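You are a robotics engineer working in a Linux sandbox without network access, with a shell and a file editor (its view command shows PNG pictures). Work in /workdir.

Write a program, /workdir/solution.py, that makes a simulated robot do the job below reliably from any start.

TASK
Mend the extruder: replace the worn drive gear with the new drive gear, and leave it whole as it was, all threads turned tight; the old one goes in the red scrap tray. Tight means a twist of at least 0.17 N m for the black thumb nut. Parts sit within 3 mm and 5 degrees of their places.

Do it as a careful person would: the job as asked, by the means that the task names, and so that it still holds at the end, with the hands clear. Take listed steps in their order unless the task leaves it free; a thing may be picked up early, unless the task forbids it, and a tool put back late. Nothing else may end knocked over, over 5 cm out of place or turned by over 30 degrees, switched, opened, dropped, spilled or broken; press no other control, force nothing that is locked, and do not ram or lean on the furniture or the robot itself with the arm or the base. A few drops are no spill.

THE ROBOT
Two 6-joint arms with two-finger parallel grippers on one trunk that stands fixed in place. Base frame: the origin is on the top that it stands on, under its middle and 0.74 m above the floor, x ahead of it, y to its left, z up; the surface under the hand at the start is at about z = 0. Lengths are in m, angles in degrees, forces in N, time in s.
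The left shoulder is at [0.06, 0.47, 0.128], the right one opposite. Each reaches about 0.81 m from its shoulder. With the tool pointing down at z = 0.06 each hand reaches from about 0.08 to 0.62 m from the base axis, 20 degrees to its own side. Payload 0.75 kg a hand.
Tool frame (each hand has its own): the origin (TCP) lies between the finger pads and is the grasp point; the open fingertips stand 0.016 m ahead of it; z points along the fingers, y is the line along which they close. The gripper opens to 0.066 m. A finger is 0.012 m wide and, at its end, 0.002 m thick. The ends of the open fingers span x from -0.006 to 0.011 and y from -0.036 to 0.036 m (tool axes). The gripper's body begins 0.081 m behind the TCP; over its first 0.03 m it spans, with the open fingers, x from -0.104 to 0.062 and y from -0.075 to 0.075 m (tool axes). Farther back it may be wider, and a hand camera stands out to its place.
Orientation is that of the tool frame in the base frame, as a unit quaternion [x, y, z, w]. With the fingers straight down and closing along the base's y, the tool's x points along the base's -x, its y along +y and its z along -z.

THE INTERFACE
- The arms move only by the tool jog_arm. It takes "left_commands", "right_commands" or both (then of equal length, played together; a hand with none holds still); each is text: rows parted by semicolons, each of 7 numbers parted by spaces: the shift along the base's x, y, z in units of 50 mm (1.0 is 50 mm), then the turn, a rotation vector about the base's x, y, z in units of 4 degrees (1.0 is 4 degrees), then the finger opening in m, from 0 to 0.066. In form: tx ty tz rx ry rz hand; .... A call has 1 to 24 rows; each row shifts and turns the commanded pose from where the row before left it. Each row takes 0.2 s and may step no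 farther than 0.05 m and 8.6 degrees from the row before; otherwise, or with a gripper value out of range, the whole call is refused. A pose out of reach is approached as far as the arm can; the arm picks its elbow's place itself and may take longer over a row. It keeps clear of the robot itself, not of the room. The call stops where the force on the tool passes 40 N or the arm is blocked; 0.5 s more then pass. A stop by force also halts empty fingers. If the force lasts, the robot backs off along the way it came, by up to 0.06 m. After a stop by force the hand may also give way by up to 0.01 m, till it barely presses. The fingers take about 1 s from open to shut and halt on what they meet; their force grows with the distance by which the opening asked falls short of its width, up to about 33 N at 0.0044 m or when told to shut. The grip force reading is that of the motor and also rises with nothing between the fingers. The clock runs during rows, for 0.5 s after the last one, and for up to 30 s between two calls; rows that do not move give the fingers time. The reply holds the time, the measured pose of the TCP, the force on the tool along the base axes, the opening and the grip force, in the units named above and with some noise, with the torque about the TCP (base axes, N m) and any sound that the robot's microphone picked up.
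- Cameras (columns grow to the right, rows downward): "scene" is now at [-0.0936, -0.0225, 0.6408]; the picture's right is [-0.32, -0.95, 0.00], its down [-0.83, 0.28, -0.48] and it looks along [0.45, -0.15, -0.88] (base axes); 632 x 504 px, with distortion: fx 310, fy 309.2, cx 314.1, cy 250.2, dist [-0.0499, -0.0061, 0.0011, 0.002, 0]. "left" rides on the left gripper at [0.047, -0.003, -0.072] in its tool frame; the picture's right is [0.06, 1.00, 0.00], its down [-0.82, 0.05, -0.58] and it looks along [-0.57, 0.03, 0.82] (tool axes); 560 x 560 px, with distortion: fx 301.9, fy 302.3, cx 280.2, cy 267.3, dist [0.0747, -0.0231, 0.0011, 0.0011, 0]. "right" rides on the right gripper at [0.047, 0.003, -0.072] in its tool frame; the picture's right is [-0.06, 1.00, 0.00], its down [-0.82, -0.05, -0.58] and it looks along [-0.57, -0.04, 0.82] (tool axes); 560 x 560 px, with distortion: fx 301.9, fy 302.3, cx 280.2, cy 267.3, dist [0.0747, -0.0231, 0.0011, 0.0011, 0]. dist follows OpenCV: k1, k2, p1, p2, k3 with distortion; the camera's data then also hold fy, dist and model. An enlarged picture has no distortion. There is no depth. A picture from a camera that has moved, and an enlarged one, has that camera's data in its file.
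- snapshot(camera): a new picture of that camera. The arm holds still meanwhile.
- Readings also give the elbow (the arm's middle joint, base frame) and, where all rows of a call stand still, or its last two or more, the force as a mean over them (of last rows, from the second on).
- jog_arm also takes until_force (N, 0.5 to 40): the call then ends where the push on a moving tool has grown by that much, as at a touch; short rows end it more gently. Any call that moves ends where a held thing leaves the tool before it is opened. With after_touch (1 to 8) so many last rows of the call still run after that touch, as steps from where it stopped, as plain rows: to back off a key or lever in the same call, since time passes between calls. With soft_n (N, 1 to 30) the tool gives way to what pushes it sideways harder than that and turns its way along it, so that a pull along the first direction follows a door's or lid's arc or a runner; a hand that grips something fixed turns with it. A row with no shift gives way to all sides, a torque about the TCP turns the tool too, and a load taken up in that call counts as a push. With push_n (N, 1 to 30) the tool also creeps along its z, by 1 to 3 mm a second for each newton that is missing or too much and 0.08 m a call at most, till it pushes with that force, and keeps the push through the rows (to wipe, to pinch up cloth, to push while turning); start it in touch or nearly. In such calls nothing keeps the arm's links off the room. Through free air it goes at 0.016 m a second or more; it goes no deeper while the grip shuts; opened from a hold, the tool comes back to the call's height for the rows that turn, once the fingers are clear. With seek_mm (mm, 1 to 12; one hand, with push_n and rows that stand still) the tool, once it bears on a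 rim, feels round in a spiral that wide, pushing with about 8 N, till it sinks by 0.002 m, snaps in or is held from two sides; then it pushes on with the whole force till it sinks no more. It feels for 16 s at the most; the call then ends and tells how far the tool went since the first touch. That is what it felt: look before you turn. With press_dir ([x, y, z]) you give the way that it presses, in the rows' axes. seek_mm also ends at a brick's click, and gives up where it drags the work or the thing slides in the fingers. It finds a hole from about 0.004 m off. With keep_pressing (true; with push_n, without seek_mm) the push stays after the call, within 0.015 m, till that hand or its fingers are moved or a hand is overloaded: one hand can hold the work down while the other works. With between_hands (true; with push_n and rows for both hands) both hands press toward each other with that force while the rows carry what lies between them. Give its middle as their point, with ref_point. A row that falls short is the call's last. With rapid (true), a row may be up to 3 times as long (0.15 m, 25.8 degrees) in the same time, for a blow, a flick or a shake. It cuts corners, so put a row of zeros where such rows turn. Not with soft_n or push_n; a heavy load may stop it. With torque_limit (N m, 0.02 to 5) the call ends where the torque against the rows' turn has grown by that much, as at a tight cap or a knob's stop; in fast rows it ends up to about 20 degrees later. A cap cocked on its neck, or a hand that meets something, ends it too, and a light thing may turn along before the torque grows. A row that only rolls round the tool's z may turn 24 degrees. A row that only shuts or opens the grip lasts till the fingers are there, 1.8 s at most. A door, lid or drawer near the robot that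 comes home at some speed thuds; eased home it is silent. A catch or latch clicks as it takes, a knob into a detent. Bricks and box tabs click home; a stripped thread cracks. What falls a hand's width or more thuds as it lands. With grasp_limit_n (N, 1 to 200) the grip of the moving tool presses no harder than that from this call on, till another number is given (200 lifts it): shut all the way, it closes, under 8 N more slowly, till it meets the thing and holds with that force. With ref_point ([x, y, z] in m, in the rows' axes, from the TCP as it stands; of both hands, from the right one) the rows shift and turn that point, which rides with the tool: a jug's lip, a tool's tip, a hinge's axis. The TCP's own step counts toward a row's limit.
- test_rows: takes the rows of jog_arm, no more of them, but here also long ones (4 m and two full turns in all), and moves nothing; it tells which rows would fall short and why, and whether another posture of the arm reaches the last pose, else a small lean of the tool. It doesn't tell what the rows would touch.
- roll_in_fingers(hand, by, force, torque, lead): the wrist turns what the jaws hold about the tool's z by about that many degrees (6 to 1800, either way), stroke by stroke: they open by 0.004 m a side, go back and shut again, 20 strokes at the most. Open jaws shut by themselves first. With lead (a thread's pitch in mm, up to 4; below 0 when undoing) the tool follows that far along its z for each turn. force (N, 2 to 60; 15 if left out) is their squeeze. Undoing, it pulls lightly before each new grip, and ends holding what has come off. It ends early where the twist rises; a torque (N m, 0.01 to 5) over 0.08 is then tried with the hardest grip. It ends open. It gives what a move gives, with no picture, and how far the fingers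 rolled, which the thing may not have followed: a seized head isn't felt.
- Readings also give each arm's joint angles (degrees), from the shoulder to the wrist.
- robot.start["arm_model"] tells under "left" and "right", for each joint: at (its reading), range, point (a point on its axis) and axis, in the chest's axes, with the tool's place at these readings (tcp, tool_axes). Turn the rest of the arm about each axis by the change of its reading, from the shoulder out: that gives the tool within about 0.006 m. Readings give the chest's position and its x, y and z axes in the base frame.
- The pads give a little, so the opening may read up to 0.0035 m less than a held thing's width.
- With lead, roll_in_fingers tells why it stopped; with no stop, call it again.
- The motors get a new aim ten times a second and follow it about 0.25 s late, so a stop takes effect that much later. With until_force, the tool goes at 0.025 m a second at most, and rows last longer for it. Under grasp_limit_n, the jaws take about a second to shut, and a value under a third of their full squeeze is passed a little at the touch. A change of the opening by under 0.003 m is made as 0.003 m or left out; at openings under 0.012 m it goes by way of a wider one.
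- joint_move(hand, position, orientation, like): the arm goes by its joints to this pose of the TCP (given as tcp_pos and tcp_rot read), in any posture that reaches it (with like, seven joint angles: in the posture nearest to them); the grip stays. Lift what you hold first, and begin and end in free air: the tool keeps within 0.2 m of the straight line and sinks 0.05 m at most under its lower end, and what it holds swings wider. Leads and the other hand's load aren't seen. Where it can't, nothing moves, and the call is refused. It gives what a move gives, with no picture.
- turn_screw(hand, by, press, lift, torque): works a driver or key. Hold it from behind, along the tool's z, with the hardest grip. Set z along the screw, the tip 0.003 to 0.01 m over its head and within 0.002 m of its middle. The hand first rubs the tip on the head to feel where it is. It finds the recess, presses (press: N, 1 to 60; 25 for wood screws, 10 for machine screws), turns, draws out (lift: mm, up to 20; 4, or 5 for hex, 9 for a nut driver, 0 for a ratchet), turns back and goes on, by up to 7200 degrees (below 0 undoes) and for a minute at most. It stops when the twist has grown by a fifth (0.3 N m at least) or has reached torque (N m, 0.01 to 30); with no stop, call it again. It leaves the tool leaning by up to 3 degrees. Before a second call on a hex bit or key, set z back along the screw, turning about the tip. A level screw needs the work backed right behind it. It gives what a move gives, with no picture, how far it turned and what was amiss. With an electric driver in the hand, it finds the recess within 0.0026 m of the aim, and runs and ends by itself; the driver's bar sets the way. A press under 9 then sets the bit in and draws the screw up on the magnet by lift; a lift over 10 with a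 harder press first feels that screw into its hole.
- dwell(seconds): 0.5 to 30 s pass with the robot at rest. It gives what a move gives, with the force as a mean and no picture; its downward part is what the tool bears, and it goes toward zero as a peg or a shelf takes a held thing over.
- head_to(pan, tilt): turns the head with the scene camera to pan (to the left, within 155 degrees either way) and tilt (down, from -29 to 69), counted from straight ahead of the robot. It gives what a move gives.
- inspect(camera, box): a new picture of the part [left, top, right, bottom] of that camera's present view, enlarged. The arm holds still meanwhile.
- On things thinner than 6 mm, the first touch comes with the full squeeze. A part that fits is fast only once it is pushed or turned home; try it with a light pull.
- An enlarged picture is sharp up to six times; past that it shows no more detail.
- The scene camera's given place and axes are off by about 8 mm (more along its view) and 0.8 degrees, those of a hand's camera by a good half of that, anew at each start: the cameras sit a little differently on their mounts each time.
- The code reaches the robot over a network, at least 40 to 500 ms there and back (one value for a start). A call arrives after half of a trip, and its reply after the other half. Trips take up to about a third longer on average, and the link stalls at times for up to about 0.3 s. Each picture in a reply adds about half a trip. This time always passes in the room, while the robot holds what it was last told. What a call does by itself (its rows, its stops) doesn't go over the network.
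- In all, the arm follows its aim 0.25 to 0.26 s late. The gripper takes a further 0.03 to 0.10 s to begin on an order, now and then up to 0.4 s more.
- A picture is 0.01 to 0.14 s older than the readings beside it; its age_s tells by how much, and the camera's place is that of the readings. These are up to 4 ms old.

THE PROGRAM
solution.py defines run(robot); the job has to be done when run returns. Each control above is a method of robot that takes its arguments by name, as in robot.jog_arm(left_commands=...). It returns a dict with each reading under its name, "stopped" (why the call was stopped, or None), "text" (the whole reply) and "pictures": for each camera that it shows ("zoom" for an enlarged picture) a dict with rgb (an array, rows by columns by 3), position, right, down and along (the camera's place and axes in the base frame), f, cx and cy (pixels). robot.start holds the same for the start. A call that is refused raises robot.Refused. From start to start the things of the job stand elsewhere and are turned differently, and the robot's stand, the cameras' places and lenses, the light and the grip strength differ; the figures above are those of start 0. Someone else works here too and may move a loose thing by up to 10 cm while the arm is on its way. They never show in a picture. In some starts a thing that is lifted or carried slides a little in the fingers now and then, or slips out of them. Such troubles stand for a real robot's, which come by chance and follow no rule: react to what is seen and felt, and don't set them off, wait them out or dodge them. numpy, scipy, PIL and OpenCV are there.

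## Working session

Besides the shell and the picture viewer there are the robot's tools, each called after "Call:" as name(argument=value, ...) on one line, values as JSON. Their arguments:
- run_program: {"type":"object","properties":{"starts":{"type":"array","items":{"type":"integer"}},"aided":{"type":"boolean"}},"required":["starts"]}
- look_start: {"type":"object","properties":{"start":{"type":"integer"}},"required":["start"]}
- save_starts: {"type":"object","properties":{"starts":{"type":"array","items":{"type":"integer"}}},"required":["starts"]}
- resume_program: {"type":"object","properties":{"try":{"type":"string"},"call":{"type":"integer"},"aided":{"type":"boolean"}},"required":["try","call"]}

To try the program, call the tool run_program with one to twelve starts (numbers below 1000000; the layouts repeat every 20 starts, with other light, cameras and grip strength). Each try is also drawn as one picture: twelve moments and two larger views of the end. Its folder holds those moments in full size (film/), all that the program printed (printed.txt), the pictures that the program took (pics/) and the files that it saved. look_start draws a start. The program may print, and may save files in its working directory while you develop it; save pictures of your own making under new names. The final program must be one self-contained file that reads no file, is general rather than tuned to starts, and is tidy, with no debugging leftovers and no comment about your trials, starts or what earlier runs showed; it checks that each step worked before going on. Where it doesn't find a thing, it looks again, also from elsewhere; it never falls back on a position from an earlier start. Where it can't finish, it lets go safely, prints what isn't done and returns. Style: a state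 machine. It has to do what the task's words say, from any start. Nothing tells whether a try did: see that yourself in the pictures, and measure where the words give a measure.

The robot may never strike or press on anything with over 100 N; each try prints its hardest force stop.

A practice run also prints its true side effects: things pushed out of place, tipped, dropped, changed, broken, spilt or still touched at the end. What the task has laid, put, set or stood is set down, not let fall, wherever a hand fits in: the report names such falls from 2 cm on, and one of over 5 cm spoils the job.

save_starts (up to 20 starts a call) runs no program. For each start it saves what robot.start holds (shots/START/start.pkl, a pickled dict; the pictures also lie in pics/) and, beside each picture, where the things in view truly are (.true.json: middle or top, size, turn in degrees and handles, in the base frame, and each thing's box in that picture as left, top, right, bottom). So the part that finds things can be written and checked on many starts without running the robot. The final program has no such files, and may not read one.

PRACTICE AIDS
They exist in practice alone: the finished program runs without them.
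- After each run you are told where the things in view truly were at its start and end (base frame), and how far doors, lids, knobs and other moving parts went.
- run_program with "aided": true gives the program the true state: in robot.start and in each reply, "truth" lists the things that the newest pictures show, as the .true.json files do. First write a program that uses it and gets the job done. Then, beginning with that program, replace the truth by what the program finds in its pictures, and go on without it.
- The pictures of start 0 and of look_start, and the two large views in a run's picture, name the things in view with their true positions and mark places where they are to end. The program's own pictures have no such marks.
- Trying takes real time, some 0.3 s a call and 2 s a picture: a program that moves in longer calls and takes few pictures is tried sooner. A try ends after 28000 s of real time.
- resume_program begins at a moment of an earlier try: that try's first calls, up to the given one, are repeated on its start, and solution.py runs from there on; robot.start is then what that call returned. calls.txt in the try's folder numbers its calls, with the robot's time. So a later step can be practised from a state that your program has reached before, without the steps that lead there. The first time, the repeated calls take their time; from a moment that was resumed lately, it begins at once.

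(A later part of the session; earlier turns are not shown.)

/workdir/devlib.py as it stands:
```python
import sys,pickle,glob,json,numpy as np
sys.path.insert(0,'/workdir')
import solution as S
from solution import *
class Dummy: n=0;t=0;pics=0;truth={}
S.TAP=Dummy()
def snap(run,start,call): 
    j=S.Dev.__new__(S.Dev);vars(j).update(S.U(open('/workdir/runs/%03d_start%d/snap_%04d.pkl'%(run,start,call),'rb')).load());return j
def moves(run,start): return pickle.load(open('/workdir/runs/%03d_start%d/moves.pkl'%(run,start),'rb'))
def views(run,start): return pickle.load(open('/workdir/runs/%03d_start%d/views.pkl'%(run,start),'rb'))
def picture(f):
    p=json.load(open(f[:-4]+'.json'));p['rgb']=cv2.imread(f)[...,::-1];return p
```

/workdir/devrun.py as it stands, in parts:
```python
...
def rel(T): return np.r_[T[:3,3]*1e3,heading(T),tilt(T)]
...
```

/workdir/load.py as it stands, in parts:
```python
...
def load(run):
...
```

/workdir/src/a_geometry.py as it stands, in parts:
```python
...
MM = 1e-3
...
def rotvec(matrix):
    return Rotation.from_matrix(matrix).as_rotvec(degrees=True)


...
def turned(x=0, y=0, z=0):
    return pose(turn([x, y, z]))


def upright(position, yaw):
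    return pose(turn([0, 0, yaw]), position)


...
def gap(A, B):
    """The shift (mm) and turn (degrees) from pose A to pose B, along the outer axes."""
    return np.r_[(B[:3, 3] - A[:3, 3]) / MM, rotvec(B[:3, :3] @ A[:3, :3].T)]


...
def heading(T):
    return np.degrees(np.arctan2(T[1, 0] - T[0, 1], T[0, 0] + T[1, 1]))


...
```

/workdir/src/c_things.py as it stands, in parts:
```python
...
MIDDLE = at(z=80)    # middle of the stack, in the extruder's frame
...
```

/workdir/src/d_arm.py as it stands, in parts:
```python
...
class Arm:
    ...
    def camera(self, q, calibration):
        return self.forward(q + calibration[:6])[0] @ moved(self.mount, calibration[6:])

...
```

```bash
cd /workdir; cat > t2.py <<'E'
from devlib import *
from scipy.optimize import least_squares
def sightings(run,st,side,lo,hi):
    M=[m for m in moves(run,st) if m['side']==side]
    out=[]
    for v in views(run,st):
        if v['tag']=='body' and lo<v['n']<=hi:
            q=[m for m in M if m['n']<v['n']][-1]['q'];out.append((q,inv(v['pose'])@v['T']))
    return out
for st,side,lo,hi,call in((1,'left',145,157,145),(5,'left',154,166,154),(1,'right',4,19,4),(5,'right',4,19,4),(0,'right',4,19,4),(3,'left',4,18,4)):
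    a=getattr(snap(36,st,call),side);Sg=sightings(36,st,side,lo,hi)
    E0=a.camera(Sg[0][0],np.zeros(12))@Sg[0][1]
    print('start',st,side)
    for q,seen in Sg: print('  raw',q,rel(a.camera(q,np.zeros(12))@seen@MIDDLE)[:4],rotvec((a.camera(q,np.zeros(12))@seen@turned(z=-heading(E0)))[:3,:3]))
    sig=np.array([2,1.5,1.5,2.5,2.5,2.5,3,3,3,.4,.4,.4,10,10,1.5])
    def f(x):
        P=upright(np.r_[E0[:2,3]+x[12:14]*MM,0],heading(E0)+x[14])
        return np.hstack([x/sig]+[gap(P@MIDDLE,a.camera(q,x[:12])@seen@MIDDLE)/[.3,.3,.6,.15,.15,.12] for q,seen in Sg])
    r=least_squares(f,np.zeros(15));print('  x',r.x);print(r.fun[15:].reshape(-1,6)*[.3,.3,.6,.15,.15,.12])
E
python3 t2.py
```

```text
start 1 left
  raw [69.34 31.2  54.3   0.47 95.4   0.02] [237.96 -14.91  74.27 -98.64] [-0.49 -1.58  0.  ]
  raw [  70.64   15.38   89.92   -1.68   55.62 -120.1 ] [233.62  -6.89  75.73 -99.13] [-0.97 -1.35 -0.49]
  raw [70.39 10.23 99.01 -0.3  44.33 -0.39] [235.15 -17.61  80.45 -99.49] [-1.36 -1.85 -0.85]
  raw [ 70.68  26.6   69.41  -2.12  77.91 120.6 ] [244.21  -8.21  76.02 -98.89] [-0.3  -1.58 -0.24]
  x [-0.53 -0.67  0.97  1.36  0.91 -0.49  4.52  3.84 -4.76  0.12  0.21 -0.05 -6.34 13.92 -0.07]
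[[ 0.19  0.12 -0.25  0.3   0.31  0.03]
 [-0.02  0.12  0.18 -0.14 -0.06  0.15]
 [-0.13 -0.21 -0.31 -0.43 -0.24 -0.25]
 [-0.05 -0.02  0.28  0.17  0.11  0.07]]
start 5 left
  raw [65.74 31.71 51.89  0.41 90.99 -0.19] [283.61   1.29  85.82 -58.24] [ 3.58 -2.54 -0.  ]
  raw [  66.62   18.46   82.78   -3.79   62.81 -120.4 ] [285.64  -0.53  84.73 -58.87] [ 2.48 -2.54 -0.63]
  raw [66.19 14.01 91.3  -3.3  50.7   3.2 ] [277.92  -0.02  82.17 -58.77] [ 3.39 -2.95 -0.53]
  raw [ 66.37  30.69  59.18  -3.91  86.08 119.79] [284.8   -6.28  86.72 -58.56] [ 3.32 -1.74 -0.33]
  x [ -0.88   0.11  -0.39   3.06  -1.59   1.35  -2.6    3.39   8.14   0.53  -0.18  -0.08  -4.02 -20.35   2.06]
[[-0.06 -0.04 -0.53  0.24  0.08 -0.11]
 [-0.11 -0.06  0.18 -0.07 -0.    0.14]
 [ 0.03  0.21  0.55 -0.14 -0.07  0.12]
 [ 0.13 -0.13 -0.02  0.13 -0.1  -0.14]]
start 1 right
  raw [70.25 29.3  57.79  0.42 93.79 -0.2 ] [234.26 -12.23  74.94 -99.18] [-0.82  4.52  0.  ]
  raw [ 67.39  12.97  92.72   3.09  57.59 120.7 ] [ 242.21  -12.52   72.49 -100.5 ] [-1.16  4.38 -1.32]
  raw [66.63  9.91 98.18  4.4  49.77 -0.01] [ 242.13   -9.28   72.56 -100.23] [-0.01  4.9  -1.04]
  raw [  66.77   25.7    69.08    3.69   83.37 -118.6 ] [235.32 -11.9   76.66 -99.61] [-1.03  5.66 -0.42]
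  raw [66.63 30.63 62.28  4.19 89.96  1.1 ] [237.55  -9.84  77.15 -99.51] [-0.5   4.49 -0.33]
  raw [65.87 26.41 71.43  3.99 85.62  0.1 ] [239.28  -9.54  76.65 -99.8 ] [-0.11  4.4  -0.61]
  x [ 1.19 -0.51  0.55 -3.93 -2.79 -1.4   0.05 -0.2  -2.91  0.11  0.64 -0.03 20.49  8.28  2.46]
[[-0.37 -0.36  0.18 -0.29 -0.03  0.01]
 [ 0.15 -0.13 -0.24  0.15 -0.17 -0.02]
 [ 0.1   0.01 -0.68  0.14 -0.03  0.1 ]
 [ 0.02  0.18  0.47  0.06  0.24 -0.05]
 [ 0.07  0.19  0.15 -0.15 -0.05 -0.05]
 [ 0.06  0.12 -0.15  0.19 -0.1   0.02]]
start 5 right
  raw [63.9  28.89 58.2   0.41 88.51  0.01] [274.34  10.26  81.38 -48.52] [2.97 1.01 0.  ]
  raw [ 65.19  15.85  87.97   1.    55.   121.7 ] [276.97  10.16  84.19 -49.13] [ 2.67  0.83 -0.61]
  raw [64.57 12.17 94.69  2.98 46.1  -0.  ] [276.78   8.14  84.35 -49.07] [ 3.64  0.87 -0.56]
  raw [  64.62   28.67   63.71    2.21   81.32 -119.3 ] [276.81   9.14  81.74 -48.93] [ 2.56  1.44 -0.41]
  raw [64.61 33.57 56.94  2.5  87.17  0.6 ] [274.69   8.93  81.32 -48.86] [ 3.04  0.81 -0.34]
  raw [62.36 32.47 61.34  2.28 84.77 -0.  ] [275.63   8.89  82.17 -48.85] [ 3.12  0.89 -0.33]
  x [  0.59   0.27   0.05  -1.97   1.76  -0.88  -1.92  -0.34  -2.22   0.16   0.36  -0.02   2.44 -14.25   1.32]
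[[-0.03 -0.53 -0.64 -0.2   0.14  0.03]
 [-0.09  0.01  0.02  0.04  0.02  0.11]
 [-0.08  0.05  0.15  0.42 -0.23  0.1 ]
 [ 0.04 -0.08  0.03 -0.    0.14 -0.15]
 [ 0.11  0.17  0.19 -0.07 -0.08 -0.1 ]
 [ 0.05  0.36  0.08 -0.02  0.13  0.01]]
start 0 right
  raw [60.11 32.   53.07  0.3  90.68  0.09] [ 324.14    1.14   79.66 -110.36] [-1.11 -2.93 -0.  ]
  raw [ 62.69  20.69  81.7   -3.52  58.34 120.19] [ 319.41    7.22   81.83 -109.41] [-1.67 -2.71  0.95]
  raw [62.32 17.19 87.99 -2.2  49.9  -0.89] [ 319.74    2.45   80.05 -109.54] [-1.25 -3.09  0.82]
  raw [  62.13   35.18   52.84   -2.82   87.25 -121.  ] [ 326.6     5.24   81.72 -110.07] [-1.09 -1.88  0.29]
  raw [62.14 35.33 55.02 -2.38 84.8  -1.49] [ 322.5     2.45   80.58 -109.85] [-0.55 -3.1   0.51]
  x [-0.99  0.01 -0.35  2.72  0.46  0.87 -3.84 -0.21  2.2  -0.25  0.44  0.02 -7.48  6.35 -1.49]
[[-0.04 -0.19 -0.49 -0.13 -0.   -0.1 ]
 [ 0.02  0.02  0.32  0.1  -0.03  0.11]
 [-0.05 -0.08  0.12 -0.26  0.05 -0.09]
 [-0.02  0.02  0.35 -0.1   0.18 -0.04]
 [ 0.08  0.23 -0.28  0.37 -0.16  0.11]]
start 3 left
  raw [72.43 19.47 73.16  0.31 88.08  0.09] [ 215.52   32.59   71.99 -150.86] [ 1.55 -2.65 -0.  ]
  raw [  72.26    7.02   99.81   -2.91   55.2  -121.79] [ 213.1    29.45   70.15 -151.49] [ 1.54 -1.59 -0.63]
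  raw [ 71.89   3.62 106.78  -1.82  45.58  -1.31] [ 212.62   28.21   70.46 -151.03] [ 1.12 -3.22 -0.18]
  raw [ 72.22  18.19  81.27  -3.    76.68 118.7 ] [ 214.59   32.14   71.05 -151.1 ] [ 2.75 -1.84 -0.24]
  raw [71.89 22.95 74.61 -2.11 83.48 -1.4 ] [ 214.01   32.09   71.96 -150.99] [ 1.69 -2.47 -0.13]
  raw [74.62 24.69 73.61 -1.99 83.01 -0.2 ] [ 214.73   31.09   73.4  -150.97] [ 1.68 -2.74 -0.11]
  x [ -0.47  -0.11  -0.11   2.34  -0.99   1.38  -1.1    1.48  -7.41   0.65   0.52  -0.06 -10.17  -9.57   2.07]
[[-0.12  0.17 -0.03  0.05  0.02 -0.05]
 [-0.07 -0.08 -0.39  0.04  0.    0.03]
 [ 0.11 -0.01  0.13 -0.53 -0.23  0.08]
 [ 0.1  -0.04 -0.42  0.02 -0.   -0.1 ]
 [-0.24 -0.16  0.2   0.13  0.14 -0.  ]
 [ 0.22  0.11  0.38  0.25 -0.06  0.05]]
```

```bash
cd /workdir; for s in 0 5 1; do echo "--- $s"; grep -E "cal r|grip|spin|shut|==|push" runs/036_start$s/log.txt | cut -c1-170 | awk '/== scrap/{exit}1' | grep -v "push" | tail -n +6; done; python3 - <<'E'
import json,glob
for i in range(20):
    T={t['name']:t for f in glob.glob(f'shots/{i}/pics/*scene*.true.json') for t in (lambda d:d if isinstance(d,list) else d.get('things',d))(json.load(open(f)))}
    l=T.get('extruder leaflet');e=T['extruder']
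    print(i,e['centre'][:2],l and (l['centre'],l['size'],l['yaw']),[ (k,v['centre'][:2]) for k,v in T.items() if k in('red scrap tray','blue parts tray','teal refill coil')])
E
```

```text
--- 0
  12    27  cal right 0.50 [ 321.02    3.28    0.   -112.23    0.  ] [-1.18 -0.53  0.22  2.79  0.46  1.01 -3.29 -0.27  3.87 -0.25  0.22  0.03]
  15    35  cal right 0.61 [ 321.7     4.19    0.   -112.22    0.  ] [-1.15 -0.4   0.07  2.7   0.36  1.05 -3.56 -0.25  3.78 -0.26  0.34  0.02]
  25    54  grip 23.70 0 [ 0.2   0.   22.77] [ 321.48    4.04    0.72 -112.37    0.33] ([0.32, 0.005, 0.051], -112.0, 0)
  26    58    spin 300.00 roll 149.40 F [ -9.4 -15.9  -1.2] tw -0.03 w 22.80
  32    69  grip 23.70 0.31 [ 1.47  0.   21.5 ] [ 321.03    3.48    0.54 -112.44    0.6 ] ([0.32, 0.005, 0.051], -112.0, 0)
  33    73    spin 300.00 roll 149.41 F [ -8.  -13.    0.2] tw -0.05 w 23.70
  39    84  grip 23.70 1.07 [ 0.74  0.   20.92] [ 321.56    3.91    1.1  -112.42    0.85] ([0.32, 0.005, 0.051], -112.0, 0)
  40    88    spin 300.00 roll 149.50 F [-2.7 -4.5  0.6] tw -0.07 w 23.70
  46    99  grip 22.80 1.59 [ 0.15  0.   20.68] [ 321.28    3.35    1.15 -112.52    0.6 ] ([0.32, 0.005, 0.051], -112.0, 0)
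  47   103    spin 300.00 roll 149.68 F [ -8.3 -16.3  -7.1] tw -0.06 w 22.80
  52   113  grip 23.70 2.58 [-0.45  0.   21.99] [ 319.45    0.46    0.64 -111.83    0.52] ([0.318, 0.001, 0.051], -111.0, 0)
  53   117    spin 300.00 roll 150.09 F [-10.7 -16.7  -6.2] tw -0.03 w 23.50
  61   131  grip 23.70 3.43 [ 0.15  0.   22.48] [ 318.82   -3.36    0.59 -111.08    0.54] ([0.317, -0.002, 0.051], -110.0, 0)
  62   135    spin 300.00 roll 150.00 F [ -8.3 -14.1  -4.4] tw -0.07 w 23.70
  67   145  grip 23.00 4.32 [-0.   0.  20.4] [ 319.     -3.37    0.93 -111.11    0.56] ([0.317, -0.002, 0.051], -110.0, 0)
  68   149    spin 300.00 roll 149.70 F [-4.7 -8.3  0.3] tw -0.05 w 22.80
  74   160  grip 23.50 5.12 [ 1.51  0.   19.46] [ 318.75   -3.58    0.72 -111.11    0.58] ([0.317, -0.002, 0.051], -110.0, 0)
  75   164    spin 300.00 roll 149.51 F [-4.9 -9.2 -2.6] tw 0.00 w 23.50
  81   174  grip 22.80 5.10 [-0.01  0.   21.24] [ 318.88   -3.61    1.04 -111.12    0.66] ([0.317, -0.002, 0.051], -110.0, 0)
  82   177    spin 300.00 roll -21.91 F [-1.6 -2.1 -1. ] tw 0.04 w 0.00
  91   192  grip 23.00 5.59 [ 1.7   0.   21.83] [ 328.21   -2.34    3.71 -100.7     2.59] ([0.325, -0.003, 0.051], -98.0, 0)
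  92   196    spin 300.00 roll 152.10 F [ -6.6 -11.3  -2.1] tw -0.05 w 23.00
 101   209  grip 22.80 5.91 [ 5.48  0.   22.62] [327.28  -5.05   0.53 -99.62   0.23] ([0.326, -0.005, 0.051], -99.0, 0)
 113   232 == lift_cover
 127   262  shut cover 29.00 [-6.7   0.   15.19] [ 61.    37.99  59.11  -2.71  82.42 -21.8 ]
--- 5
  12    26  cal right 0.72 [280.35  -7.49   0.   -47.97   0.  ] [-0.28 -0.73  1.19 -1.96  1.7  -0.88 -1.83 -0.47 -0.42  0.13  0.34 -0.03]
  15    33  cal right 0.77 [280.82  -6.37   0.   -47.99   0.  ] [-0.26 -0.55  0.98 -1.97  1.68 -0.89 -1.97 -0.4  -0.45  0.15  0.38 -0.04]
  27    52  grip 22.90 0 [ 0.67  0.   22.81] [280.42  -6.03   1.15 -47.92   0.23] ([0.281, 0.001, 0.051], -47.0, 0)
  28    56    spin 300.00 roll 149.09 F [ -5.3 -12.1  -0.5] tw -0.08 w 22.90
  37    70  grip 23.70 0.49 [-0.23  0.   21.8 ] [280.34  -6.23   1.2  -48.     0.19] ([0.281, 0.001, 0.051], -47.0, 0)
  38    74    spin 300.00 roll 149.89 F [ -8.9 -15.2  -2.9] tw -0.09 w 23.40
  44    84  grip 23.90 1.18 [ 1.32  0.   20.66] [280.33  -6.16   1.19 -48.29   0.19] ([0.281, 0.001, 0.051], -47.0, 0)
  45    88    spin 300.00 roll 149.80 F [ -6.7 -16.   -1.9] tw -0.11 w 23.90
  50    97  grip 22.90 2.21 [ 0.16  0.   22.83] [280.05  -7.91   1.01 -50.73   0.11] ([0.281, -0.001, 0.051], -49.0, 0)
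  51   101    spin 300.00 roll 149.90 F [ -9.9 -19.4  -8.5] tw -0.11 w 22.90
  57   110  grip 23.40 3.18 [ 1.97  0.   20.56] [278.42 -11.59   1.01 -53.16   0.34] ([0.28, -0.004, 0.051], -52.0, 0)
  58   114    spin 300.00 roll 149.61 F [-0.6  1.   2. ] tw -0.04 w 22.90
  63   123  grip 23.70 3.79 [ 0.43  0.   22.22] [278.23 -13.51   1.11 -54.92   0.39] ([0.28, -0.006, 0.051], -53.0, 0)
  64   126    spin 300.00 roll 150.09 F [ -5.4 -10.9 -11.9] tw -0.08 w 23.70
  69   135  grip 23.90 4.82 [ 1.35  0.   20.58] [277.77 -16.51   0.88 -56.35   0.36] ([0.279, -0.009, 0.051], -55.0, 0)
  70   139    spin 300.00 roll 149.29 F [ -7.  -12.4  -1.4] tw -0.12 w 23.90
  75   147  grip 22.90 5.48 [ 0.74  0.   21.69] [277.15 -18.21   1.05 -58.07   0.41] ([0.279, -0.011, 0.051], -56.0, 0)
  76   151    spin 300.00 roll 149.79 F [4.6 8.5 0.8] tw -0.01 w 22.90
  84   161  grip 23.70 5.71 [ 3.41  0.   23.25] [277.08 -17.97   0.76 -58.28   0.51] ([0.279, -0.011, 0.051], -56.0, 0)
  97   181 == lift_cover
 107   205  shut cover 29.10 [13.36  0.   16.68] [ 63.37  30.29  71.39   1.58  76.09 121.99]
--- 1
  12    25  cal right 0.72 [235.36  -1.21   0.   -95.25   0.  ] [ 2.71 -0.68  0.74 -3.82 -2.78 -1.35  0.33 -0.18 -2.76  0.21  0.52 -0.04]
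  15    32  cal right 0.81 [235.71  -0.33   0.   -95.28   0.  ] [ 2.78 -0.55  0.6  -3.99 -2.81 -1.21  0.09 -0.26 -2.84  0.12  0.61 -0.06]
  25    48  grip 23.80 0 [ 0.25  0.   22.52] [236.1   -0.23   0.77 -95.3    0.08] ([0.238, 0.0, 0.051], -96.0, 0)
  26    52    spin 300.00 roll 149.30 F [ -7.5 -15.8  -4.8] tw -0.14 w 23.80
  32    61  grip 23.00 0.59 [ 1.16  0.   22.14] [236.26  -2.1    0.71 -96.24   0.15] ([0.238, -0.002, 0.051], -97.0, 0)
  33    65    spin 300.00 roll 149.49 F [-2.1 -7.4 -0.6] tw -0.08 w 22.70
  37    72  grip 23.80 1.51 [ 0.02  0.   21.88] [237.31  -3.9    0.65 -97.32   0.16] ([0.239, -0.004, 0.051], -98.0, 0)
  38    76    spin 300.00 roll 149.50 F [-1.1 -1.8 -0.4] tw -0.06 w 23.40
  42    82  grip 23.80 2.29 [ 0.03  0.   22.31] [237.13  -3.52   0.89 -97.29   0.13] ([0.239, -0.004, 0.051], -98.0, 0)
  43    86    spin 300.00 roll 149.59 F [-1.  -1.7  0.2] tw -0.06 w 23.80
  51    99  grip 23.00 3.07 [ 0.2   0.   22.41] [237.12  -4.15   0.76 -97.57   0.18] ([0.239, -0.004, 0.051], -98.0, 0)
  52   103    spin 300.00 roll 149.68 F [-1.  -2.9  0.4] tw -0.15 w 22.70
  57   111  grip 23.40 3.94 [ 0.83  0.   22.27] [237.06  -3.84   0.59 -97.57   0.1 ] ([0.239, -0.004, 0.051], -98.0, 0)
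  58   114    spin 300.00 roll 150.00 F [-3.4 -6.3 -2.4] tw -0.10 w 23.00
  63   123  grip 23.80 4.78 [ 0.17  0.   23.48] [237.08  -4.07   0.69 -97.52   0.14] ([0.239, -0.004, 0.051], -98.0, 0)
  64   127    spin 300.00 roll 149.68 F [ -5.1 -12.4   0.1] tw -0.08 w 23.80
  68   134  grip 23.80 5.58 [-0.42  0.   20.08] [237.13  -4.01   0.57 -97.61   0.15] ([0.239, -0.004, 0.051], -98.0, 0)
  69   138    spin 300.00 roll 150.01 F [ -5.6 -13.1  -3.1] tw -0.06 w 23.80
  78   149  grip 23.80 5.92 [ 3.35  0.   22.31] [237.04  -3.67   0.72 -97.67   0.04] ([0.239, -0.004, 0.051], -98.0, 0)
  91   169 == lift_cover
  99   185  shut cover 29.20 [-5.99  0.   16.88] [ 66.22  30.01  72.31   4.11  80.31 -12.2 ]
0 [0.32, 0.005] ([0.529, 0.02, 0.133], [0.42, 0.193, 0.265], -91.0) [('red scrap tray', [0.274, -0.19]), ('blue parts tray', [0.305, 0.196]), ('teal refill coil', [0.5, 0.42])]
1 [0.238, 0.0] ([0.476, -0.073, 0.133], [0.42, 0.193, 0.265], -90.0) [('red scrap tray', [0.24, -0.185]), ('blue parts tray', [0.234, 0.17]), ('teal refill coil', [0.45, 0.42])]
2 [0.366, -0.007] ([0.581, -0.024, 0.133], [0.42, 0.193, 0.265], -93.0) [('blue parts tray', [0.348, 0.146]), ('red scrap tray', [0.319, -0.178]), ('teal refill coil', [0.55, 0.42])]
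3 [0.206, 0.026] ([0.458, -0.099, 0.133], [0.42, 0.193, 0.265], -88.0) [('blue parts tray', [0.25, 0.196]), ('red scrap tray', [0.224, -0.176]), ('teal refill coil', [0.45, 0.42])]
4 [0.289, 0.04] ([0.483, -0.015, 0.133], [0.42, 0.193, 0.265], -83.0) [('blue parts tray', [0.231, 0.191]), ('red scrap tray', [0.221, -0.168]), ('teal refill coil', [0.45, 0.42])]
5 [0.281, 0.001] ([0.539, -0.108, 0.133], [0.42, 0.193, 0.265], -94.0) [('red scrap tray', [0.289, -0.216]), ('blue parts tray', [0.273, 0.191])]
6 [0.259, 0.061] ([0.513, 0.001, 0.133], [0.42, 0.193, 0.265], -90.0) [('blue parts tray', [0.302, 0.235]), ('red scrap tray', [0.276, -0.123]), ('teal refill coil', [0.5, 0.47])]
7 [0.286, -0.042] ([0.527, -0.075, 0.133], [0.42, 0.193, 0.265], -86.0) [('blue parts tray', [0.299, 0.194]), ('red scrap tray', [0.275, -0.232]), ('teal refill coil', [0.5, 0.37])]
8 [0.309, -0.068] ([0.531, -0.121, 0.133], [0.42, 0.193, 0.265], -91.0) [('red scrap tray', [0.294, -0.224]), ('blue parts tray', [0.282, 0.184]), ('teal refill coil', [0.5, 0.37])]
9 [0.144, 0.003] ([0.482, 0.056, 0.133], [0.42, 0.193, 0.265], -93.0) [('blue parts tray', [0.223, 0.226]), ('red scrap tray', [0.229, -0.192]), ('teal refill coil', [0.45, 0.42])]
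10 [0.266, -0.017] ([0.525, -0.133, 0.133], [0.42, 0.193, 0.265], -84.0) [('blue parts tray', [0.288, 0.181]), ('red scrap tray', [0.279, -0.228]), ('teal refill coil', [0.5, 0.37])]
11 [0.289, 0.093] ([0.487, 0.078, 0.133], [0.42, 0.193, 0.265], -85.0) [('red scrap tray', [0.219, -0.136]), ('blue parts tray', [0.255, 0.25]), ('teal refill coil', [0.45, 0.47])]
12 [0.168, 0.061] ([0.457, 0.062, 0.133], [0.42, 0.193, 0.265], -77.0) [('blue parts tray', [0.229, 0.224]), ('red scrap tray', [0.222, -0.182]), ('teal refill coil', [0.45, 0.42])]
13 [0.332, -0.001] ([0.536, 0.04, 0.133], [0.42, 0.193, 0.265], -85.0) [('blue parts tray', [0.29, 0.155]), ('red scrap tray', [0.284, -0.205]), ('teal refill coil', [0.5, 0.42])]
14 [0.18, 0.017] ([0.454, 0.067, 0.133], [0.42, 0.193, 0.265], -77.0) [('blue parts tray', [0.219, 0.234]), ('red scrap tray', [0.229, -0.194]), ('teal refill coil', [0.45, 0.42])]
15 [0.241, -0.02] ([0.52, 0.007, 0.133], [0.42, 0.193, 0.265], -85.0) [('red scrap tray', [0.291, -0.236]), ('blue parts tray', [0.28, 0.188]), ('teal refill coil', [0.5, 0.37])]
16 [0.358, -0.068] ([0.561, 0.005, 0.133], [0.42, 0.193, 0.265], -88.0) [('red scrap tray', [0.353, -0.242]), ('blue parts tray', [0.355, 0.182]), ('teal refill coil', [0.55, 0.37])]
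17 [0.241, 0.015] ([0.48, 0.096, 0.133], [0.42, 0.193, 0.265], -86.0) [('blue parts tray', [0.224, 0.215]), ('red scrap tray', [0.225, -0.201]), ('teal refill coil', [0.45, 0.42])]
18 [0.24, -0.01] ([0.473, -0.096, 0.133], [0.42, 0.193, 0.265], -78.0) [('red scrap tray', [0.251, -0.181]), ('blue parts tray', [0.238, 0.181]), ('teal refill coil', [0.45, 0.42])]
19 [0.172, 0.021] ([0.487, -0.056, 0.133], [0.42, 0.193, 0.265], -87.0) [('blue parts tray', [0.254, 0.217]), ('red scrap tray', [0.227, -0.196]), ('teal refill coil', [0.45, 0.42])]
```

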